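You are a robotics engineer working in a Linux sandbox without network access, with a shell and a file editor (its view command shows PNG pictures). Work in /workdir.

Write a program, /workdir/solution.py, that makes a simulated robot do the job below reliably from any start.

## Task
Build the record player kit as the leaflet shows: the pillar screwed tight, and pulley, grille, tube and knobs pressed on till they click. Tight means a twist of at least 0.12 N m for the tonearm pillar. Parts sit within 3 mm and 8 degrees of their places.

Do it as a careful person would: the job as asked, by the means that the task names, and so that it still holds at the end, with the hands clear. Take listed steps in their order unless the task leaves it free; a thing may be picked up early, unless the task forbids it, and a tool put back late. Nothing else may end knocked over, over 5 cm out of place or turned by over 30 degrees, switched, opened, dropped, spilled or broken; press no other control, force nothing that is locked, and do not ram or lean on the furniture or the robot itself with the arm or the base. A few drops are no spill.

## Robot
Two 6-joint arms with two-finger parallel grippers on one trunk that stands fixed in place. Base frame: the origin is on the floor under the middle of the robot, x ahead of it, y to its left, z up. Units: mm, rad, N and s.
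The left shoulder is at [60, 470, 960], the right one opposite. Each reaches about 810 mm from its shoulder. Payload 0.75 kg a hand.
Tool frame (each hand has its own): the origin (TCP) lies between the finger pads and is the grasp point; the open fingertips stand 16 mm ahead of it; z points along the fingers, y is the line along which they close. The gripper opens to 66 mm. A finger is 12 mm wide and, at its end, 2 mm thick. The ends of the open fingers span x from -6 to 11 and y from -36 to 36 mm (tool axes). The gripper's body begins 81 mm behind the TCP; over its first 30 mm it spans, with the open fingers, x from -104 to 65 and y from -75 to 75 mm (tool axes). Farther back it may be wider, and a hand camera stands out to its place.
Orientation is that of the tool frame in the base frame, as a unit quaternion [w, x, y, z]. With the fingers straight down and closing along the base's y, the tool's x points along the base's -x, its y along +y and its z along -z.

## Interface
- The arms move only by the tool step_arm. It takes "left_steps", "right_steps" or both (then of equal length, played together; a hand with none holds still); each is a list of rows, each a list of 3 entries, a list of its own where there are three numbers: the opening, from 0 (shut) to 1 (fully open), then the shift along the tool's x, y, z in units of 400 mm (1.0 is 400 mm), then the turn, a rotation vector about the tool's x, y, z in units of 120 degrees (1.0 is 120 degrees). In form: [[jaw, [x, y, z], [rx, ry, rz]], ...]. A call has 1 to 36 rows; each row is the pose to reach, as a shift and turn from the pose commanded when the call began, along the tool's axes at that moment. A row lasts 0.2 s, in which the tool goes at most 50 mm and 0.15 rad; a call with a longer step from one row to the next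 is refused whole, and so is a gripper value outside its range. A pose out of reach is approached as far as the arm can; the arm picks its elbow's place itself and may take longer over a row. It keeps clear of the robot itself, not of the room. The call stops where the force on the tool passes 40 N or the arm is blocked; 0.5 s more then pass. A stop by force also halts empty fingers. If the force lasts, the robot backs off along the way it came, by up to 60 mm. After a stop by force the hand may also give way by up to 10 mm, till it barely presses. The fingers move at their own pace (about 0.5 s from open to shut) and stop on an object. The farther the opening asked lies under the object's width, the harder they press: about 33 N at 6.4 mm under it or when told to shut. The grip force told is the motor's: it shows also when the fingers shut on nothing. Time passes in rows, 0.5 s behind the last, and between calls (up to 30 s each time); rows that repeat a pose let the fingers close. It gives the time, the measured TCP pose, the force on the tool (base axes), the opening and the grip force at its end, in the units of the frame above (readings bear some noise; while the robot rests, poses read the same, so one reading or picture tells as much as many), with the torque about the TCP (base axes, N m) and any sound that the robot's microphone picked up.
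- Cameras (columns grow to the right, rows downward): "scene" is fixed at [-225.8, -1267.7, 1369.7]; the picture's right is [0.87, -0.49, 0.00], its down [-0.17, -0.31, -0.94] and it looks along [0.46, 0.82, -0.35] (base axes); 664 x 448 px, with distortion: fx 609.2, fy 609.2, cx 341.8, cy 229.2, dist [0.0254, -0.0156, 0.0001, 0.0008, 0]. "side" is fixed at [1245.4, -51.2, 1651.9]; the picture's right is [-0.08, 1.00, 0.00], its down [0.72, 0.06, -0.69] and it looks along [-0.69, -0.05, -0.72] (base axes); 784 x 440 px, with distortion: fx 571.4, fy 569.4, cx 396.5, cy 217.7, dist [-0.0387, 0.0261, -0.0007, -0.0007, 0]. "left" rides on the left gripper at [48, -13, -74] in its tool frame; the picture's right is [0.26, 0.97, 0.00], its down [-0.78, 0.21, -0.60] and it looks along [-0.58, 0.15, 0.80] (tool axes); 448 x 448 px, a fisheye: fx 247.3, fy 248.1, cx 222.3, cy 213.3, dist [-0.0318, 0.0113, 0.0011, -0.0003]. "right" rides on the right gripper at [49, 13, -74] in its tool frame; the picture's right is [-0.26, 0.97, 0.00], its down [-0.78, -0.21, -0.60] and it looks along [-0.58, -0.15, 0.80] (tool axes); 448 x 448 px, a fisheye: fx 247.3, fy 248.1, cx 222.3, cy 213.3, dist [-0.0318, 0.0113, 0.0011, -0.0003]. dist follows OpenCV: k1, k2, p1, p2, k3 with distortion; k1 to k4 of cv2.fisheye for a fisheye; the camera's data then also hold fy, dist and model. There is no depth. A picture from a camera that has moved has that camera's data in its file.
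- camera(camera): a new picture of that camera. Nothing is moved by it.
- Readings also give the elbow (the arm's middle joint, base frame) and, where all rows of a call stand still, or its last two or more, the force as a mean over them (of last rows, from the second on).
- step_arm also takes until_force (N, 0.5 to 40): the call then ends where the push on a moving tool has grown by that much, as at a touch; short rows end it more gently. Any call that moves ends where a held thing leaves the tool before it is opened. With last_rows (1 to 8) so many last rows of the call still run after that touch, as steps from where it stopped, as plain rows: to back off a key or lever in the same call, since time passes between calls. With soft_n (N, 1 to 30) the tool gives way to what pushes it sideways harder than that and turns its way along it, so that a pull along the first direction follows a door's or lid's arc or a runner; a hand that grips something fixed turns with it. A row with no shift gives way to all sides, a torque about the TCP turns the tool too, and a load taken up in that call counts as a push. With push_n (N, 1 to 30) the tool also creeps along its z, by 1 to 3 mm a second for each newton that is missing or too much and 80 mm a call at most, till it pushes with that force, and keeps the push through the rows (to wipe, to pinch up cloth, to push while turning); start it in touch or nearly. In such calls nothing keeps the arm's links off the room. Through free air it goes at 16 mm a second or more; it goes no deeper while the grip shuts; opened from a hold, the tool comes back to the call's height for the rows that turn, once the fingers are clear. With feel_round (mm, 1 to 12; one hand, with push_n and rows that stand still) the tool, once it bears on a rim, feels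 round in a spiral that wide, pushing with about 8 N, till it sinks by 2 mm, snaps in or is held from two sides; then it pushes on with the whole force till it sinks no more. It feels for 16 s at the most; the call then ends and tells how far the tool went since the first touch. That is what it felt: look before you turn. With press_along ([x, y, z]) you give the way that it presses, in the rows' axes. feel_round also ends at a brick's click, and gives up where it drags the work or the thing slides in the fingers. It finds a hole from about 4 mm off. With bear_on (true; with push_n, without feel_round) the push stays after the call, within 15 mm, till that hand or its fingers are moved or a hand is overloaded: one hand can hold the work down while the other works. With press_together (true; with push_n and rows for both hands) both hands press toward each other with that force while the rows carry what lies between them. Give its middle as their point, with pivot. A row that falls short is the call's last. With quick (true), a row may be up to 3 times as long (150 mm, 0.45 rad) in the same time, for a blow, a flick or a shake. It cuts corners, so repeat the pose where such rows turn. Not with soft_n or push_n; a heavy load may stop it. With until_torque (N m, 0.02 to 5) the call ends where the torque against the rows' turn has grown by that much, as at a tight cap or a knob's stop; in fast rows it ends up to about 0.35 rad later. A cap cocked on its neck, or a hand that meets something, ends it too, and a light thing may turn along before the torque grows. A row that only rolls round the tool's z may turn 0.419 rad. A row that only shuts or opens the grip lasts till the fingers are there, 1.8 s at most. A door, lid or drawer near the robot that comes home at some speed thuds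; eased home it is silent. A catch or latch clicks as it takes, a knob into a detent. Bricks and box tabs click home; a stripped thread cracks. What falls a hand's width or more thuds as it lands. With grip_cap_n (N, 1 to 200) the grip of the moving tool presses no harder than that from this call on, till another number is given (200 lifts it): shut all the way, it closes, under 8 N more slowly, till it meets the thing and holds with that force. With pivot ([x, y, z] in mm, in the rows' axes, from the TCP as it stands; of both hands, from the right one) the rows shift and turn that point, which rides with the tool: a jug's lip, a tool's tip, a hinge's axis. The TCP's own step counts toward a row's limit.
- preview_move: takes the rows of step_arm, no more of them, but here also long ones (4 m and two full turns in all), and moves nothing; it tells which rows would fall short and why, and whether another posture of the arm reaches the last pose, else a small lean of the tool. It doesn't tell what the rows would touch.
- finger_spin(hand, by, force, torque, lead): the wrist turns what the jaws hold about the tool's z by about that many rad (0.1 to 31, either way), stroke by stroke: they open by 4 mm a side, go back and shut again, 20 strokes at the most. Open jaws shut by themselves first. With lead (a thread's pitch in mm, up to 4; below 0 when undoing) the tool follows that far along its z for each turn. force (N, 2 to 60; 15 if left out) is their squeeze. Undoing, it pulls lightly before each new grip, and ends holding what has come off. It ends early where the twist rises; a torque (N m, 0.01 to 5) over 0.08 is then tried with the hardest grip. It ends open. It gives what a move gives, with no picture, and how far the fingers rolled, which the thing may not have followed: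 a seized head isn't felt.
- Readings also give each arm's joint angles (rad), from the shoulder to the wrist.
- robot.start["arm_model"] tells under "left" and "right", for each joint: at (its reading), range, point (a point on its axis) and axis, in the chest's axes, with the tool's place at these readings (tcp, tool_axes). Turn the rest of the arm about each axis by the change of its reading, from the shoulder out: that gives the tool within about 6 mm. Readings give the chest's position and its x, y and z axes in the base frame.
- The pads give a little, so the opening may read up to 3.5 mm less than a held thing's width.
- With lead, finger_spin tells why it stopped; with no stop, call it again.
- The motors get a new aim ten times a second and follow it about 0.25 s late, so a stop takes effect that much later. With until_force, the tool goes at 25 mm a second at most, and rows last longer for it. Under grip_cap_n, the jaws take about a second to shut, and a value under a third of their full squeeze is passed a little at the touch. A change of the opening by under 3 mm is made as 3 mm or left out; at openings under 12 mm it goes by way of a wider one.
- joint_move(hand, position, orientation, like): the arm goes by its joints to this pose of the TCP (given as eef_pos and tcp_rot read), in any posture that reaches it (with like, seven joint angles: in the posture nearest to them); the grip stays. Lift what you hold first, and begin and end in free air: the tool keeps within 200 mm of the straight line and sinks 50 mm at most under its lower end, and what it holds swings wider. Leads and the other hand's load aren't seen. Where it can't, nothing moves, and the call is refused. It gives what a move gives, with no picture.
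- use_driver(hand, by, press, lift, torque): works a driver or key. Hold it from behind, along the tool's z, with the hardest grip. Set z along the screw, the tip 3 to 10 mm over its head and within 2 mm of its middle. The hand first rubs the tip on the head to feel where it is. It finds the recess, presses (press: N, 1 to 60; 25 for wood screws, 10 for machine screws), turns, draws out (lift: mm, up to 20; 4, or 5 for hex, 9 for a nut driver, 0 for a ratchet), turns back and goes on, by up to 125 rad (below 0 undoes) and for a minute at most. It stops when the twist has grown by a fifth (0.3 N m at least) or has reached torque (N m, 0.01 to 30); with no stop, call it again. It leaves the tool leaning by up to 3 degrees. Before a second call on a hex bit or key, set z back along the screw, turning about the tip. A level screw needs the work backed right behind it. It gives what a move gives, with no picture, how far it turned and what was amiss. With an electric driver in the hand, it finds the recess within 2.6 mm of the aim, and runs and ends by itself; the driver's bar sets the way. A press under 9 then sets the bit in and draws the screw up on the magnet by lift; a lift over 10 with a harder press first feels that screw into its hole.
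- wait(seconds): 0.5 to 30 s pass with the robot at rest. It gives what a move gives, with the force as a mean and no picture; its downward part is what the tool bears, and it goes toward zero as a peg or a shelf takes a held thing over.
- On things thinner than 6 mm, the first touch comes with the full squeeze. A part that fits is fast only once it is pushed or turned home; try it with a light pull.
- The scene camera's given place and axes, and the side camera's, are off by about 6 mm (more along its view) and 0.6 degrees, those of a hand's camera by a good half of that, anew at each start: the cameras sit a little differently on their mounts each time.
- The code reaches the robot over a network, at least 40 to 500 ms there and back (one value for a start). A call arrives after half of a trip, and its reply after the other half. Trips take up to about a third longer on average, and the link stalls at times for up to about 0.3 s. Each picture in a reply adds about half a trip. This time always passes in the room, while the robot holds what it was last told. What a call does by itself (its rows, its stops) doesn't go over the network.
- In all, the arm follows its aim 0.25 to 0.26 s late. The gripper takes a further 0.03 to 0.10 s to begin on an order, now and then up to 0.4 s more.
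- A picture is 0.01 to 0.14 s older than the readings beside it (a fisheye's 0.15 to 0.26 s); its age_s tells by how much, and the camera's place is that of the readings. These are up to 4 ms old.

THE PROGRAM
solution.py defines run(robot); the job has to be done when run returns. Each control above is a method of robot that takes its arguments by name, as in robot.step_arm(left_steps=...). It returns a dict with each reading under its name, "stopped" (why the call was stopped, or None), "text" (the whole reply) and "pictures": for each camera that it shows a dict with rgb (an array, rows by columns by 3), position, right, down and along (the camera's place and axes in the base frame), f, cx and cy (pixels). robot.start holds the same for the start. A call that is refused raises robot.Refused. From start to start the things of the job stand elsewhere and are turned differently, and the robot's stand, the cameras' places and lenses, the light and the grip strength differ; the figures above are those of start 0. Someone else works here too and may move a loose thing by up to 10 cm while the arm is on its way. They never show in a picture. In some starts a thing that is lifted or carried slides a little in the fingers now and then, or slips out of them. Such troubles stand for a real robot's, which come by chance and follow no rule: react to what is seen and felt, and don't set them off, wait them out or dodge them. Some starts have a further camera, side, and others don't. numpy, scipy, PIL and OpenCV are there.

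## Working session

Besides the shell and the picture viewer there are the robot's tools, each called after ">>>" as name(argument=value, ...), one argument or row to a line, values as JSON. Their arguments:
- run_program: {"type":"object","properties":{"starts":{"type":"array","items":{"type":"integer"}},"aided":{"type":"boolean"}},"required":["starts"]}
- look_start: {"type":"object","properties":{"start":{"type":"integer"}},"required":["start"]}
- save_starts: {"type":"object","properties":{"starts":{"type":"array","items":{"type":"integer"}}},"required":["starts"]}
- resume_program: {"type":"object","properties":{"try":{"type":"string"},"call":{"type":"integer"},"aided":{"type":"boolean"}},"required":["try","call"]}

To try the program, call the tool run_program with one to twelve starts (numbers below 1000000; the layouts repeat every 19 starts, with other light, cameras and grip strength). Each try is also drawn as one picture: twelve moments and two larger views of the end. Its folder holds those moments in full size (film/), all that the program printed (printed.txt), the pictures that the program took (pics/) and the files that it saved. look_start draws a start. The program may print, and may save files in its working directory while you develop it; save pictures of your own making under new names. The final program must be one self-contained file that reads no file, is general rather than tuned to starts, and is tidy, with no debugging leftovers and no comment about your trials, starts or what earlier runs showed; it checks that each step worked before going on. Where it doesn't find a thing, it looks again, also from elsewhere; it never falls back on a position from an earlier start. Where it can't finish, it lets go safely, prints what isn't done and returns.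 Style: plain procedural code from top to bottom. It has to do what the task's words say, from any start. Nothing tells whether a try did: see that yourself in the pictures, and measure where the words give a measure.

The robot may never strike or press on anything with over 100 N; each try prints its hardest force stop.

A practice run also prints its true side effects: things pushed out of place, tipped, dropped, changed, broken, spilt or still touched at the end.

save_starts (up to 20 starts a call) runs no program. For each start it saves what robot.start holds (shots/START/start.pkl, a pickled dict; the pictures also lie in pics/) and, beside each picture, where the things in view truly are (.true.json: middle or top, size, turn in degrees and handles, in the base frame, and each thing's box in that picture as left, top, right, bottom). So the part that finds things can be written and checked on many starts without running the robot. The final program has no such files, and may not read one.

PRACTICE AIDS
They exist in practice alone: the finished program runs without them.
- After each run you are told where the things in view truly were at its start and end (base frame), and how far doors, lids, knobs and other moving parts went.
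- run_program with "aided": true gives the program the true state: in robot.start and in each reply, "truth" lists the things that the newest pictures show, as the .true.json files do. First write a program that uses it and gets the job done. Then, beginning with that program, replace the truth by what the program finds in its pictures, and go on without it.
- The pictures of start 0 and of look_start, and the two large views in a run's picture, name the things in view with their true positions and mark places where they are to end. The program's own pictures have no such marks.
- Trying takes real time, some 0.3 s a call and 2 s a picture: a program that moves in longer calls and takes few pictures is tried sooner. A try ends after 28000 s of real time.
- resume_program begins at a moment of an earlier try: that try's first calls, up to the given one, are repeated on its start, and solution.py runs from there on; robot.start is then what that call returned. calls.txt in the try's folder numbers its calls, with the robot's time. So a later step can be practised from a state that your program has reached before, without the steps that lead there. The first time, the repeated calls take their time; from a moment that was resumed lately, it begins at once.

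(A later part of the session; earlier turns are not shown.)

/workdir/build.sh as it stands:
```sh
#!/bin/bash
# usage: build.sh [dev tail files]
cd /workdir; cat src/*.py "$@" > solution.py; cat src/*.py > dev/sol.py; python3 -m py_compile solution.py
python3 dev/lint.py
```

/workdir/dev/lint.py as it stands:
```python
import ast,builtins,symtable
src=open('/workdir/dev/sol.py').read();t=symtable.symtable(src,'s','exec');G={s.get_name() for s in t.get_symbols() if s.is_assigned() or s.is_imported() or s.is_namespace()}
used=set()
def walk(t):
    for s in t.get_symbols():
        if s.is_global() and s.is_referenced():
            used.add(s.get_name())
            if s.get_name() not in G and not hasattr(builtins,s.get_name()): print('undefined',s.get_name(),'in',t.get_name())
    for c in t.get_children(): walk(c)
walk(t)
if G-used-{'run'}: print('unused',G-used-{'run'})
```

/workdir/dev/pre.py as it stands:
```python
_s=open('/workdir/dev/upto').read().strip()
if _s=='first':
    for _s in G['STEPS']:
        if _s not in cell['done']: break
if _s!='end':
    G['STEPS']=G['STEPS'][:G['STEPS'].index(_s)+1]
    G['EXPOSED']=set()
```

```bash
cd /workdir && cat src/40_calibration.py src/50_moving.py
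```

```text
# ---------------------------------------------------------------- calibration

ARM_DOUBT = np.r_[0.02, 0.02, 0.03, 0.05, 0.05, 0.05, 0.006, 0.006, 3, 3, 5, 0.006, 0.006, 0.006, 4, 4, 4]


def set_errors(arm, errors):
    """Take on joint offsets and errors in the poses of the arm's base and of its camera."""
    arm["errors"], arm["offsets"] = errors, errors[:6]
    arm["base"] = arm["shoulder"] @ from_twist(np.insert(errors[6:11], 2, 0.0))
    arm["mount"] = arm["given_mount"] @ from_twist(errors[11:])


def on_table(x, y, yaw):
    """The pose of the plinth as it stands on the table."""
    return shift(x, y, TABLE + PLINTH_HEIGHT) @ turn("z", yaw)


def plinth_guesses(cell, view):
    """Where a view may show the plinth, the most likely first."""
    shape, plinth = SHAPES["plinth"], cell["poses"].get("plinth")
    if plinth is None:
        yield from search([view], shape, on_table(510, 40, spaced(0, 2 * np.pi, 0.08)), 220, 8, 3)
    else:
        yield plinth
        yield from search([view], shape, plinth @ turn("z", np.arange(-0.63, 0.64, 0.045)), 130, 6, 1)


def sight_plinth(cell, view):
    """Where a view's camera sees the plinth and how surely, or None if it doesn't see it clearly."""
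    shape, best, sighting = SHAPES["plinth"], 0.35, None
    for guess in plinth_guesses(cell, view):
        pose, information = refine([view], shape, guess, stiffness(0.05, 20), reaches=(12, 8, 5, 3, 2, 1.5))
        doubt = np.linalg.inv(information + stiffness(1, 1000)) + np.linalg.inv(stiffness(0.002, 0.4))
        score = agreement([view], shape, pose)
        if score > best and np.trace(doubt[3:, 3:]) < 4.0:
            best, sighting = score, {"hand": view["hand"], "joints": view["joints"], "seen": inverse(view["pose"]) @ pose,
                                     "weight": np.linalg.cholesky(np.linalg.inv(doubt)).T}
        if best > 0.55:
            break
    return sighting


def plinth_misses(cell, errors, stands):
    """How far each sighting of the plinth, and each hand's fingertips, lie from where they should be."""
    for hand, own in zip(HANDS, np.split(errors, 2)):
        set_errors(cell[hand], own)
    base, offsets, mount = (np.array([cell[one["hand"]][key] for one in cell["sightings"]]) for key in ("base", "offsets", "mount"))
    joints, seen, weight = (np.array([one[key] for one in cell["sightings"]]) for key in ("joints", "seen", "weight"))
    miss = inverse(base @ arm_frames(joints + offsets)[-1] @ mount @ seen) @ on_table(*stands.T)
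    tips = [np.r_[0, 0, 0, (cell[hand]["mount"] @ cell[hand]["fingertips"])[:3, 3] / 0.25]
            for hand in HANDS if "fingertips" in cell[hand]]
    return np.vstack([dot(weight, to_twist(miss)[:, None]), *tips])


def solve_calibration(cell):
    """Find the errors of both arms that bring the sightings of the plinth together. The plinth may have been
    moved between any two of them; a move that comes out small is taken for none."""
    count, plinth = len(cell["sightings"]), cell["poses"]["plinth"]
    errors, doubt = np.r_[cell["left"]["errors"], cell["right"]["errors"]], np.r_[ARM_DOUBT, ARM_DOUBT]
    moves, leeway = np.zeros((count, 3)), np.full(count, 8.0)
    moves[0] = *plinth[:2, 3], heading(plinth[:3, 0])
    for tolerance in (1e3, 30, 10, 4, 2, 2, 2, 2):
        stands = moves.cumsum(0)
        misses = plinth_misses(cell, errors, stands)
        by_error = [plinth_misses(cell, errors + bit, stands) - misses for bit in np.eye(len(errors)) * 1e-6]
        by_stand = [plinth_misses(cell, errors, stands + bit) - misses for bit in np.eye(3) * 1e-6]
        slopes = np.array(by_error + [slope * later[:, None] for later in np.tri(len(misses), count).T for slope in by_stand]) * 1e6
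        weights = 1 / np.sqrt(1 + np.mean(misses ** 2, 1, keepdims=True) / tolerance ** 2)
        slopes, trust = (slopes * weights).reshape(len(slopes), -1), np.r_[doubt, np.outer(np.r_[1e6, leeway[1:]], [1, 1, 0.003]).ravel()] ** -2
        step = np.linalg.solve(slopes @ slopes.T + np.diag(trust), slopes @ (misses * weights).ravel() + trust * np.r_[errors, moves.ravel()])
        errors, moves = errors - step[:len(errors)], moves - step[len(errors):].reshape(-1, 3)
        leeway = 0.01 + length(moves * [1, 1, 200]) ** 2 / 12
    plinth_misses(cell, errors, moves.cumsum(0))
    cell["poses"]["plinth"] = on_table(*moves.sum(0))
    for view in cell["views"]:
        place_view(cell[view["hand"]], view)


def learn_from(cell, view):
    """Add what a view shows of the plinth to the calibration. Tells whether it shows it."""
    cell["views"].append(view)
    sighting = sight_plinth(cell, view)
    if sighting:
        cell["poses"].setdefault("plinth", view["pose"] @ sighting["seen"])
        cell["sightings"].append(sighting)
        solve_calibration(cell)
    return bool(sighting)


# ---------------------------------------------------------------- moving and looking

OVERHEAD = TABLE + 105    # no loose thing stands as high as this


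def clearance(solids, tools, points, enough):
    """How near the points of each tool pose come to the solids, up to a distance that is enough."""
    cloud = transform(tools, points).reshape(-1, 3)
    least = np.full(len(cloud), float(enough))
    extents = dot(np.abs(solids["frame"][:, :3, :3]), solids["half"][:, None]) + enough
    lows, highs = solids["frame"][:, :3, 3] - extents, solids["frame"][:, :3, 3] + extents
    x, y, z = cloud.T.copy()
    for index in np.flatnonzero(np.all((lows < cloud.max(0, initial=-1e9)) & (highs > cloud.min(0, initial=1e9)), 1)):
        low, high = lows[index], highs[index]
        close = np.flatnonzero((z < high[2]) & (x > low[0]) & (x < high[0]) & (y > low[1]) & (y < high[1]))
        least[close] = np.minimum(least[close], gaps(solids[index:index + 1], cloud[close])[0])
    return least.reshape(len(tools), len(points)).min(1)


def carried_points(arm):
    """Points of the hand and of the part in it."""
    held = [transform(arm["held pose"], shape_of(arm["held"])["hull"][::skip] * [share, share, 1])
            for skip, share in ((1, 1), (3, 0.7), (4, 0.4), (9, 0.15)) if arm["held"]]
    return np.vstack([hand_points(max(arm["jaw"], arm["width"])), *held])


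def swing(cell, hand, joints):
    """Go through free air to these joints, in an arch that is high enough."""
    arm = cell[hand]
    share = np.linspace(0, 1, 41)[:, None]
    rise = np.clip(np.sin(np.pi * share) * 1.4, 0, 1)
    onward = (1 - np.cos(np.pi * np.clip(1.3 * share - 0.15, 0, 1))) / 2
    points, solids = carried_points(arm), obstacles(cell)
    for lift in (0, 0.05, 0.1, 0.16, 0.24, 0.35):
        path = arm["joints"] + onward * (joints - arm["joints"]) + rise * lift * np.array([0, -1, 0, 0, 0.6, 0])
        tools = tool_at(arm, path)
        room = np.minimum(clearance(solids, tools, points, 30), transform(tools, points)[..., 2].min(1) - TABLE - 30)
        if np.all(room >= np.minimum(np.where(share[:, 0] < 0.5, room[0], room[-1]) - 2 + 25 * rise[:, 0] ** 2, 25)):
            break
    play(cell, hand, aims_along(arm, paced(path, 30 if arm["held"] else 45), afresh=True))
    if arm["drift"] > 6:
        jump(cell, hand, joints)
    if length((tool_at(arm, joints) - arm["tool"])[:3, 3]) > 60:
        raise Setback(f"the {hand} arm was held up on its way")


def park(cell, hand):
    if not cell[hand]["parked"]:
        swing(cell, hand, park_joints(cell[hand]))
    cell[hand]["parked"] = True


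def travel(cell, hand, joints):
    """Go to these joints, with the other arm out of the way."""
    park(cell, OTHER[hand])
    cell[hand]["parked"] = False
    swing(cell, hand, joints)


def hold_still(cell, hand, rows, **options):
    play(cell, hand, [cell[hand]["aim"]] * rows, **options)


def look(cell, hand):
    """A new view from a hand's camera, taken once the arm is at rest."""
    arm = cell[hand]
    for _ in range(4):
        before = arm["read"]
        hold_still(cell, hand, 1)
        if length(arm["read"][:3, 3] - before[:3, 3]) < 1:
            break
    return make_view(arm, cell["robot"].camera(camera=hand)["pictures"][hand])


def viewpoints(cell, hand, places, distances):
    """Joints from which the camera may look at some places, the lines of sight, and which of these are free."""
    arm, count = cell[hand], 2500
    draw = cell["dice"].uniform
    tools = tool_pose(np.zeros(3), draw(-np.pi, np.pi, count), draw(0, 0.85, count), draw(-np.pi, np.pi, count))
    target = arm["mount"][:3, 3] + draw(*distances, (count, 1)) * [-0.25, 0, 0.97]
    tools[:, :3, 3] = cell["dice"].choice(places, count) - dot(tools[:, :3, :3], target[:, None])
    joints, points = joints_for(arm, tools), hand_points(JAW_OPEN)
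    good = within_limits(joints) & (joints[:, 2] > 0.5) & (transform(tools, points)[..., 2].min(1) > OVERHEAD)
    good[good] = clearance(obstacles(cell), tools[good], points, 30) > 25
    cameras = tools[good] @ arm["mount"]
    pixels = lens(arm["open view"], transform(inverse(cameras), places))
    return joints[good], cameras[:, None, :3, 3] - places, sample(cv2.erode(arm["open view"]["free"], np.ones((41, 41)), borderValue=0), pixels)


def visit(cell, hand, stations):
    """Look from each of these sets of joints, the nearest first, with the fingers open."""
    arm, stations = cell[hand], list(stations)
    arm["jaw"] = JAW_OPEN
    while stations:
        travel(cell, hand, stations.pop(np.argmin([length((joints - arm["joints"]) * [2, 2, 1, 1, 1, 1]) for joints in stations])))
        yield look(cell, hand)


def look_over(cell, hand, places, count, sides=ring_round(2 * UP, 1)):
    """Views that together show these places closely and from these sides."""
    joints, sights, free = viewpoints(cell, hand, places, (150, 300))
    solids, centre = obstacles(cell), places.mean(0, keepdims=True)
    screened = hidden(solids[gaps(solids, centre)[:, 0] > 2], centre + sights.mean(1), centre.repeat(len(joints), 0))
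    worth = np.maximum(unit(sights) @ unit(sides).T, 0) ** 8 * (free * (200 / length(sights)) ** 2 / (1 + screened[:, None]))[..., None]
    chosen = []
    for _ in range(min(count, len(joints))):
        way = length(joints[:, None] - np.vstack([cell[hand]["joints"], joints[chosen]])).min(1)
        gain = (np.sqrt(worth + worth[chosen].sum(0)) - np.sqrt(worth[chosen].sum(0))).sum((1, 2))
        chosen.append((gain / (10 + way)).argmax())
    return list(visit(cell, hand, joints[chosen]))


def calibrate(cell, hand):
    """Find the plinth, look at it in very different postures, and solve for the arm's errors."""
    arm = cell[hand]
    side = np.sign(arm["shoulder"][1, 3])
    for x, y, spin in ((480, 110, 0.0), (430, 50, 0.6), (510, 200, -0.6), (380, 160, 0.0)):
        arm["open view"] = next(visit(cell, hand, [joints_for(arm, tool_pose([x, y * side, 1040], -0.7 * side, 0.35, spin))]))
        if learn_from(cell, arm["open view"]):
            break
    else:
        raise Setback("the plinth doesn't show")
    joints = viewpoints(cell, hand, transform(cell["poses"]["plinth"], 40 * level(np.arange(6.0))), (200, 320))[0]
    joints, chosen = joints[np.abs(joints[:, 5]) < 2], [arm["joints"]]
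    for _ in range(6):
        chosen.append(joints[length((joints[:, None] - np.array(chosen)) * [2, 1, 1, 1, 2, 0.6]).min(1).argmax()])
    for view in visit(cell, hand, chosen[1:]):
        learn_from(cell, view)
    steady = np.median([view["rgb"] for view in cell["views"] if view["hand"] == hand], 0)
    fingers = dict(view, rgb=steady, pose=HERE, free=np.ones_like(view["free"]))
    arm["fingertips"] = refine([fingers], fingertip_shape(), inverse(arm["mount"]), stiffness(0.004, 3), reaches=(10, 6, 3, 2, 1.5))[0]
    solve_calibration(cell)


def nearest_hand(cell, place):
    return min(HANDS, key=lambda hand: length(place - cell[hand]["shoulder"][:3, 3]))


def active_hand(cell, place):
    """The hand that is at work, or else the one nearer to a place."""
    return next((hand for hand in HANDS if not cell[hand]["parked"]), nearest_hand(cell, place))


def reachable_field(cell, hand):
    """Places all over the part of the table that a hand can work on."""
    places = FIELD[::8, ::8].reshape(-1, 3)
    return places[length(places - cell[hand]["shoulder"][:3, 3]) < 790]


def survey(cell):
    """Calibrate both arms, look over the table, and find everything on it."""
    poses = cell["poses"]
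    for hand, side in zip(HANDS, (1, -1)):
        calibrate(cell, hand)
        places, tray = reachable_field(cell, hand), hand + " tray"
        places = places[(places[:, 0] > 320) & (gaps(obstacles(cell, ("left tray",)), places).min(0) > 0)]
        for view in look_over(cell, hand, places, 5):
            learn_from(cell, view)
        poses[tray] = find_furniture(cell, tray, cell["views"], (550, poses["plinth"][1, 3] + 310 * side, TABLE + TRAY_HEIGHT))
        poses["leaflet"] = find_furniture(cell, "leaflet", cell["views"], (730, poses["plinth"][1, 3], TABLE))
        for view in look_over(cell, hand, places[gaps(placed(SHAPES[tray]["solids"], poses[tray]), places)[0] < 70], 9):
            learn_from(cell, view)
    for name in ("left tray", "right tray", "leaflet"):
        poses[name] = find_furniture(cell, name, cell["views"], poses[name][:3, 3])
    for least, name in itertools.product((1.5 * LIKELY, LIKELY), SEARCH_ORDER):
        if name not in poses:
            spot(cell, name, cell["views"], least)
    cell["views"].clear()


def examine(cell, name, pose):
    """Look closely at what seems to be a part, and at the hub and the pillar broadside. Gives its score and pose."""
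    place = middle(name, pose)
    sides = ring_round(0 * UP, 1) @ pose[:3, :3].T if name in PINS else ring_round(1.2 * UP, 1)
    views = look_over(cell, nearest_hand(cell, place), ring_round(place, radius_of(name)), 4, sides)
    if not views:
        return 0.0, pose
    poses = [pose, find_at(cell, name, views, place)[1]]
    return polish(cell, name, views, best_of(cell, name, views, [pose for pose in poses if pose is not None])[1])


def spot(cell, name, views, least):
    """Note where some views show a part, if they do so with some least score."""
    best, found = least, None
    for score, pose in candidates(cell, name, views)[:3]:
        if best < CLEAR and (found is None or score > best / 2):
            score, pose = examine(cell, name, pose) if score < CLEAR or name in PINS else (score, pose)
            best, found = (score, pose) if score > best else (best, found)
    if found is not None:
        if name in KNOBS:
            found = right_way_round(name, views, found, obstacles(cell))
        hull = transform(found, shape_of(name)["hull"])
        found = offset(found, np.clip((floor_at(cell, hull) - hull[:, 2]).max(), 0, 1.5) * UP)
        cell["poses"][name] = flipped(name, found) if name in EVEN_ENDED and found[2, 2] < 0 else found
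```

```bash
cd /workdir && cat src/60_planning.py
```

```text
# ---------------------------------------------------------------- planning grasps

PINCH_DEPTHS = {7: 0, 11.5: 0.15, 14: 0.7, 15.5: 2}     # tool z at which a part may be pinched, and how poor that is
SPARE = 9.0                                              # by how much the fingers open beyond a part's width
STANDOFF = 45.0                                          # how far the tool stands back before it reaches for a part
REGRASP = 2.5                                            # what it costs to put a part down and take it anew
TOP_HEAVY = ("hub", "rest", "pillar", "cartridge", "tube")    # parts that don't stand upright on the table
WEBS = np.array([(-78.5, -16.9, 0.624, 36), (-136, -36, 0, 31), (141, 72, 0, 24), (112, 101, np.pi / 2, 24)])
WEB_SPAN = 44.0    # the plinth is held by a web beside a hole: its place, the heading across it, and its width


def spins_of(name, seated=False):
    """The turns about its own axis that make no difference to a part."""
    count = 24 if KIT[name]["round"] or (seated and name == "platter") else 1 if name == "tonearm" else 2
    return turn("z", np.arange(count) * 2 * np.pi / count)


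def levelled(name, pose):
    """The same pose of a round part, spun so that its y is level."""
    return pose @ turn("z", heading(pose[2, :2])) if KIT[name]["round"] else pose


def holds_of(name):
    """The ways to hold a part: the tool's poses in its frame, the widths, and how poor each way is."""
    pitches, solids, found = turn("y", np.pi - np.radians(np.arange(-180, 180, 7.5))), shape_of(name)["solids"], []
    for (frame, width), (depth, cost) in itertools.product(KIT[name]["grips"], PINCH_DEPTHS.items()):
        holds = frame @ pitches @ shift(-0.5 if name == "pillar" else -PINCH[0], 0, -depth)
        if name == "platter":
            holds = holds[(holds[:, 2, 2] < -0.75) & (depth < 15)]
        else:
            holds = holds[clearance(solids, holds, hand_points(width + 2), 1) > 0]
        cost += 0.1 * (frame is not KIT[name]["grips"][0][0]) + 1.5 * (width < 10)
        found += [(hold, width, cost + 12 * hold[2, 0] ** 2 * (name == "platter")) for hold in holds]
    return map(np.array, zip(*found))


def awkwardness(cell, hand, tools, widths, without):
    """How awkward each tool pose is with the fingers round a width; infinite where it is out of reach or blocked.
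    The open fingers may rest on the floor. Poses like one that has just failed count as awkward too."""
    arm, solids = cell[hand], obstacles(cell, without)
    if "tonearm" in cell["fitted"].keys() - without:
        solids = np.concatenate([solids, placed(SHAPES["under the tonearm"]["solids"], cell["poses"]["tonearm"])])
    floors, costs = solids["half"][:, 0] == 150, np.full(tools.shape[:-2], np.inf)
    for width in np.unique(widths):
        good = (tools[..., 2, 2] < -0.45) & (widths == width)
        for back in (0, STANDOFF):
            good[good] = within_limits(joints_for(arm, tools[good] @ shift(0, 0, -back)))
        poses, joints = tools[good], joints_for(arm, tools[good])
        spread, tips = hand_points(min(width + SPARE, JAW_OPEN)), finger_sections(np.array([15.9, 8]), width).reshape(-1, 3)
        spread_height, tip_height, body_height = (
            np.minimum(clearance(solids[floors], poses, points, 12), transform(poses, points)[..., 2].min(1) - TABLE)
            for points in (spread[spread[:, 2] > 0], tips, spread[spread[:, 2] < -35]))
        room = np.minimum.reduce([clearance(solids[~floors], poses, np.vstack([spread, tips]), 6), body_height - 4,
                                  clearance(solids[~floors], poses, spread[spread[:, 2] < -60], 14) - 8])
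        costs[good] = (np.where((room > -1) & (tip_height > -0.3), 3 * (1 - room / 6) ** 2, np.inf)
                       + 0.3 * np.maximum(1.5 - spread_height, 0) + np.arccos(-poses[:, 2, 2].clip(-1, 1)) ** 2
                       + 2 * np.maximum(0.6 - joints[:, 2], 0) + np.maximum(0.6 - joints[:, 4], 0) + 0.005 * joints[:, 5] ** 4
                       + np.interp(joints[:, 1], [1.1, 1.15, 1.2], [0, 0.3, 2]))
    for failed in cell["failed"]:
        costs += 1.5 * np.exp(-np.sum(((tools - failed) / [0.42, 0.42, 0.42, 120]) ** 2, (-1, -2)))
    return costs


def skewed_width(width, skew):
    """How wide a part is for fingers that meet it askew."""
    return np.minimum(width / np.cos(skew) + 14 * abs(np.tan(skew)), JAW_OPEN - SPARE)


def grasp_costs(cell, hand, name, pose, holds, widths, skew=0.0):
    """The tool poses that take a part in each hold, by hold and spin, and their costs."""
    pinches = levelled(name, pose) @ spins_of(name) @ holds[:, None] @ shift(*PINCH)
    tools = make_pose((turn("z", skew) @ pinches)[..., :3, :3], pinches[..., :3, 3]) @ shift(*-PINCH)
    return tools, awkwardness(cell, hand, tools, skewed_width(widths, skew)[:, None], (name,))


def seat_of(cell, name):
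    return cell["poses"][KIT[name]["parent"]] @ KIT[name]["seat"]


def crossing_cost(cell, hand):
    """How bad it is that a hand at the tonearm's head reaches past the other one at its hub."""
    past = KIT["cartridge"]["seat"][1, 3] * cell["poses"]["plinth"][1, 1] * -np.sign(cell[hand]["shoulder"][1, 3])
    return np.inf if past > 45 else max(past, 0) ** 2 / 300


def seating_costs(cell, hand, name, holds, widths):
    """The tool poses that seat a part in each hold, by hold and spin, and their costs. The camera should look
    along the way in, and the part may be let go before the last bit of that way."""
    seat, kit = seat_of(cell, name), KIT[name]
    seats, outward = seat @ spins_of(name, seated=True), seat[:3, 2]
    if kit["reversible"]:
        seats = np.vstack([seats, flipped(name, seats)])
    if name == "platter":    # its bore is so wide that it goes on at a tilt too
        seats = np.vstack(seats @ turn("x", [[0], [-0.07], [0.07], [-0.14], [0.14]]))
    tools = seats @ holds[:, None]
    stations = [min(kit["depth"] - 6.5, 7)] if outward[2] > 0.5 else [0, 25, 50]
    costs = np.max([awkwardness(cell, hand, offset(tools, gap * outward), widths[:, None], (name,)) for gap in stations], 0)
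    costs += 100 * (1 - (seats[:, :3, 2] @ outward) ** 2)
    slant = np.arccos(unit(tools[..., :3, :3] @ cell[hand]["mount"][:3, 3]) @ outward)
    if name == "cartridge":    # the other hand needs room to hold the tonearm down
        hub, toward_tail = cell["poses"]["tonearm"][:3, 3], cell["poses"]["tonearm"][:3, 1]
        toward_helper = unit((cell[OTHER[hand]]["shoulder"][:3, 3] - hub) * [1, 1, 0])
        wrist, housing = transform(tools, (-20, 0, -110)) - hub, transform(tools, (-100, 0, -110)) - hub
        costs += crossing_cost(cell, hand)
        costs += np.maximum(wrist @ toward_helper - 30, 0) ** 2 / 1500 + np.maximum(housing @ toward_tail + 70, 0) ** 2 / 1000
    return tools, costs + (2 if outward[2] > 0.5 else 0.3) * np.maximum(slant - 0.6, 0) ** 2


def free_place(cell, hands, name):
    """A place on a free patch of the table, well within the reach of these hands."""
    places = FIELD[::4, ::4].reshape(-1, 3)
    places = places[over_table(cell, places, 130)]
    away = np.max([length((places - cell[hand]["shoulder"][:3, 3])[:, :2]) for hand in hands], 0)
    room = np.minimum(gaps(obstacles(cell, (name,)), places).min(0), 110)
    return places[(room - np.abs(away - 430) / 4 - np.maximum(away - 660, 0)).argmax()]


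def staging_poses(name, place):
    """Poses in which a part may be put down at a place."""
    tilts = [tilt for tilt in KIT[name]["tilts"] if tilt > 0 or name not in TOP_HEAVY]
    poses = [turn("z", yaw) @ turn("y", tilt) for tilt in tilts
             for yaw in spaced(0, 2 * np.pi, 0.8 if np.sin(tilt) > 0.1 or not KIT[name]["round"] else 7)]
    return set_down(name, np.array(poses), place, TABLE)


def plan_route(cell, name, holds, widths, poor, left):
    """For each hand the cost that is left from each hold to the seat if stops may lie on the way, and these stops.
    A stop is a pose on the table with the cost that is left from there."""
    poses = np.vstack([staging_poses(name, free_place(cell, hands, name)) for hands in (HANDS[:1], HANDS[1:], HANDS)])
    grasps = {hand: np.array([grasp_costs(cell, hand, name, pose, holds, widths)[1].min(1) for pose in poses]) for hand in HANDS}
    for _ in range(3):
        onward = REGRASP + np.min([grasps[hand] + poor + left[hand] for hand in HANDS], (0, 2))
        left = {hand: np.minimum(left[hand], (grasps[hand] + onward[:, None]).min(0)) for hand in HANDS}
    return left, list(zip(poses, onward))


def best_grasp(cell, name, holds, widths, onward):
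    """The best way to take a part from where it lies, given each hand's costs from each hold onward. A part
    that allows no proper grasp is met askew, so that it turns as the fingers shut."""
    for skews in ((0,), (-0.35, 0.35, -0.7, 0.7, -1, 1)):
        ways = list(itertools.product(HANDS, skews))
        tools, costs = map(np.array, zip(*[grasp_costs(cell, hand, name, cell["poses"][name], holds, widths, skew) for hand, skew in ways]))
        costs += np.array([onward[hand] + 2 * abs(skew) for hand, skew in ways])[..., None]
        way, hold, spin = np.unravel_index(costs.argmin(), costs.shape)
        if np.isfinite(costs.min()):
            break
    hand, skew = ways[way]
    return {"hand": hand, "tool": tools[way, hold, spin], "hold": holds[hold], "width": widths[hold],
            "span": skewed_width(widths[hold], skew), "cost": costs.min(), "stops": []}


def plan_pick(cell, name):
    """The best way to take a part so that it gets to its seat, straight away or by way of stops."""
    holds, widths, poor = holds_of(name)
    left = {hand: seating_costs(cell, hand, name, holds, widths)[1].min(1) for hand in HANDS}
    if name == "platter":    # it may swing square to the fingers
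        left = {hand: np.maximum(costs, costs[poor.argmin()]) for hand, costs in left.items()}
    plan = best_grasp(cell, name, holds, widths, {hand: poor + left[hand] for hand in HANDS})
    if plan["cost"] > REGRASP + 1 or plan["span"] > plan["width"]:
        left, stops = plan_route(cell, name, holds, widths, poor, left)
        plan = dict(best_grasp(cell, name, holds, widths, {hand: poor + left[hand] for hand in HANDS}), stops=stops)
    return plan


def plan_put(cell, hand, stops):
    """The pose in which to leave the held part, and whether that is its seat or only a stop on the way."""
    arm = cell[hand]
    name, holds, widths = arm["held"], inverse(arm["held pose"])[None], np.array([arm["grip"]])
    ways = [seating_costs(cell, hand, name, holds, widths)]
    for pose, onward in stops:
        tools, costs = grasp_costs(cell, hand, name, pose, holds, widths)
        ways.append((tools, costs + onward))
    best = np.argmin([costs.min() for _, costs in ways])
    tools, costs = ways[best]
    if np.isinf(costs.min()):
        raise Setback(f"the {name} can't reach its seat as it is held")
    return tools[0, costs.argmin()] @ arm["held pose"], best == 0


def plan_way(cell):
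    """Poses through which to slide the plinth so that the hands reach the seats from above, and the parts in that way."""
    poses, plinth = cell["poses"], cell["poses"]["plinth"]
    rim = np.vstack([outline(150, 110, 16, 8)[0] - drop * UP for drop in (5, 20, 36)])
    seats = {"plinth": plinth}
    for name, kit in KIT.items():
        seats[name] = seats[kit["parent"]] @ kit["seat"]
    carriers = {name: nearest_hand(cell, poses.get(name, seats[name])[:3, 3]) for name in KIT}
    needs = [(name, hand, 530, 0.01) for name, hand in carriers.items()] + [("platter", carriers["platter"], 575, 0.05)]
    needs += [("pillar", hand, 620, 0.05) for hand in HANDS] + [("pillar", nearest_hand(cell, seats["pillar"][:3, 3]), 550, 0.2)]
    goals = (FIELD[15:80:3, 90:210:4].reshape(-1, 3) - plinth[:3, 3]) * [1, 1, 0]
    strain = length(goals) / 10 + sum(weight * np.maximum(length((goals + (seats[name] - cell[hand]["shoulder"])[:3, 3])[:, :2]) - easy, 0) ** 2
                                      for name, hand, easy, weight in needs)
    solids = obstacles(cell, ("plinth", *KIT))
    least = min(clearance(solids, plinth[None], rim, 14)[0] - 2, 12)
    for goal, bend in itertools.product(goals[np.argsort(strain)], (0, 0.5, -0.2)):
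        corners = np.array([0 * UP, goal * [0.5, bend / 2, 0], goal * [1, bend, 0], goal])
        path = offset(plinth, np.vstack([corners[:1]] + [np.linspace(start, end, int(np.ceil(length(end - start) / 30)) + 1)[1:]
                                                         for start, end in zip(corners, corners[1:])]))
        if clearance(solids, path[-1:], rim, 14)[0] > 12 and clearance(solids, path, rim, 14).min() > least:
            rooms = {name: clearance(placed(shape_of(name)["solids"], poses[name]), path, rim, 14)
                     for name in KIT if name in poses and name not in cell["fitted"]}
            return path, [name for name, room in rooms.items() if room.min() < min(room[0] - 2, 8)]
    return plinth[None], []


def plan_slide(cell, stands):
    """The hand that slides the plinth, its tool's pose in the plinth's frame, the width of the web that it
    holds, and as many of the plinth's poses as it reaches."""
    webs, leans, spins, rolls = np.reshape(np.meshgrid(range(len(WEBS)), np.arange(-0.9, 0.91, 0.1), [0, np.pi], np.arange(-0.3, 0.31, 0.06)), (4, -1))
    x, y, across, widths = WEBS[webs.astype(int)].T
    holds = tool_pose(np.c_[x, y, 0 * x - 4], across + np.pi / 2, leans, spins, rolls) @ shift(*-PINCH)
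    way = unit(transform(inverse(stands[0]), stands[-1, :3, 3]))
    costs = np.array([awkwardness(cell, hand, stands[:, None] @ holds, np.array([WEB_SPAN]), ("plinth",)) for hand in HANDS])
    costs = (np.maximum.accumulate(costs, 1) + 3 * leans ** 2 + 10 * rolls ** 2 + np.abs(x * way[1] - y * way[0]) / 60
             - 0.25 * np.arange(len(stands))[:, None])
    if np.isinf(costs.min()):
        raise Setback("the plinth's holes are out of reach")
    side, last, hold = np.unravel_index(costs.argmin(), costs.shape)
    return HANDS[side], holds[hold], widths[hold], stands[:last + 1]
```

```bash
cd /workdir && ./build.sh && tail -5 solution.py && wc solution.py && grep -n "open(\|pickle\|truth\|import " solution.py; md5sum solution.py; rm -rf runs/045_* runs/051_*
```

```text
    for hand in HANDS:
        with contextlib.suppress(Setback, robot.Refused):
            park(cell, hand)
    left = [name for name in KIT if name not in cell["done"] or cell["amiss"][name]]
    print("Not done: " + ", ".join(left) if left else "The record player is built.")
  2278  15600 121520 solution.py
7:import contextlib
8:import itertools
9:from collections import Counter
11:import cv2
12:import numpy as np
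13:from scipy.linalg import block_diag
14:from scipy.spatial.transform import Rotation
c32da67459d237df87460af85e8816fb  solution.py
```

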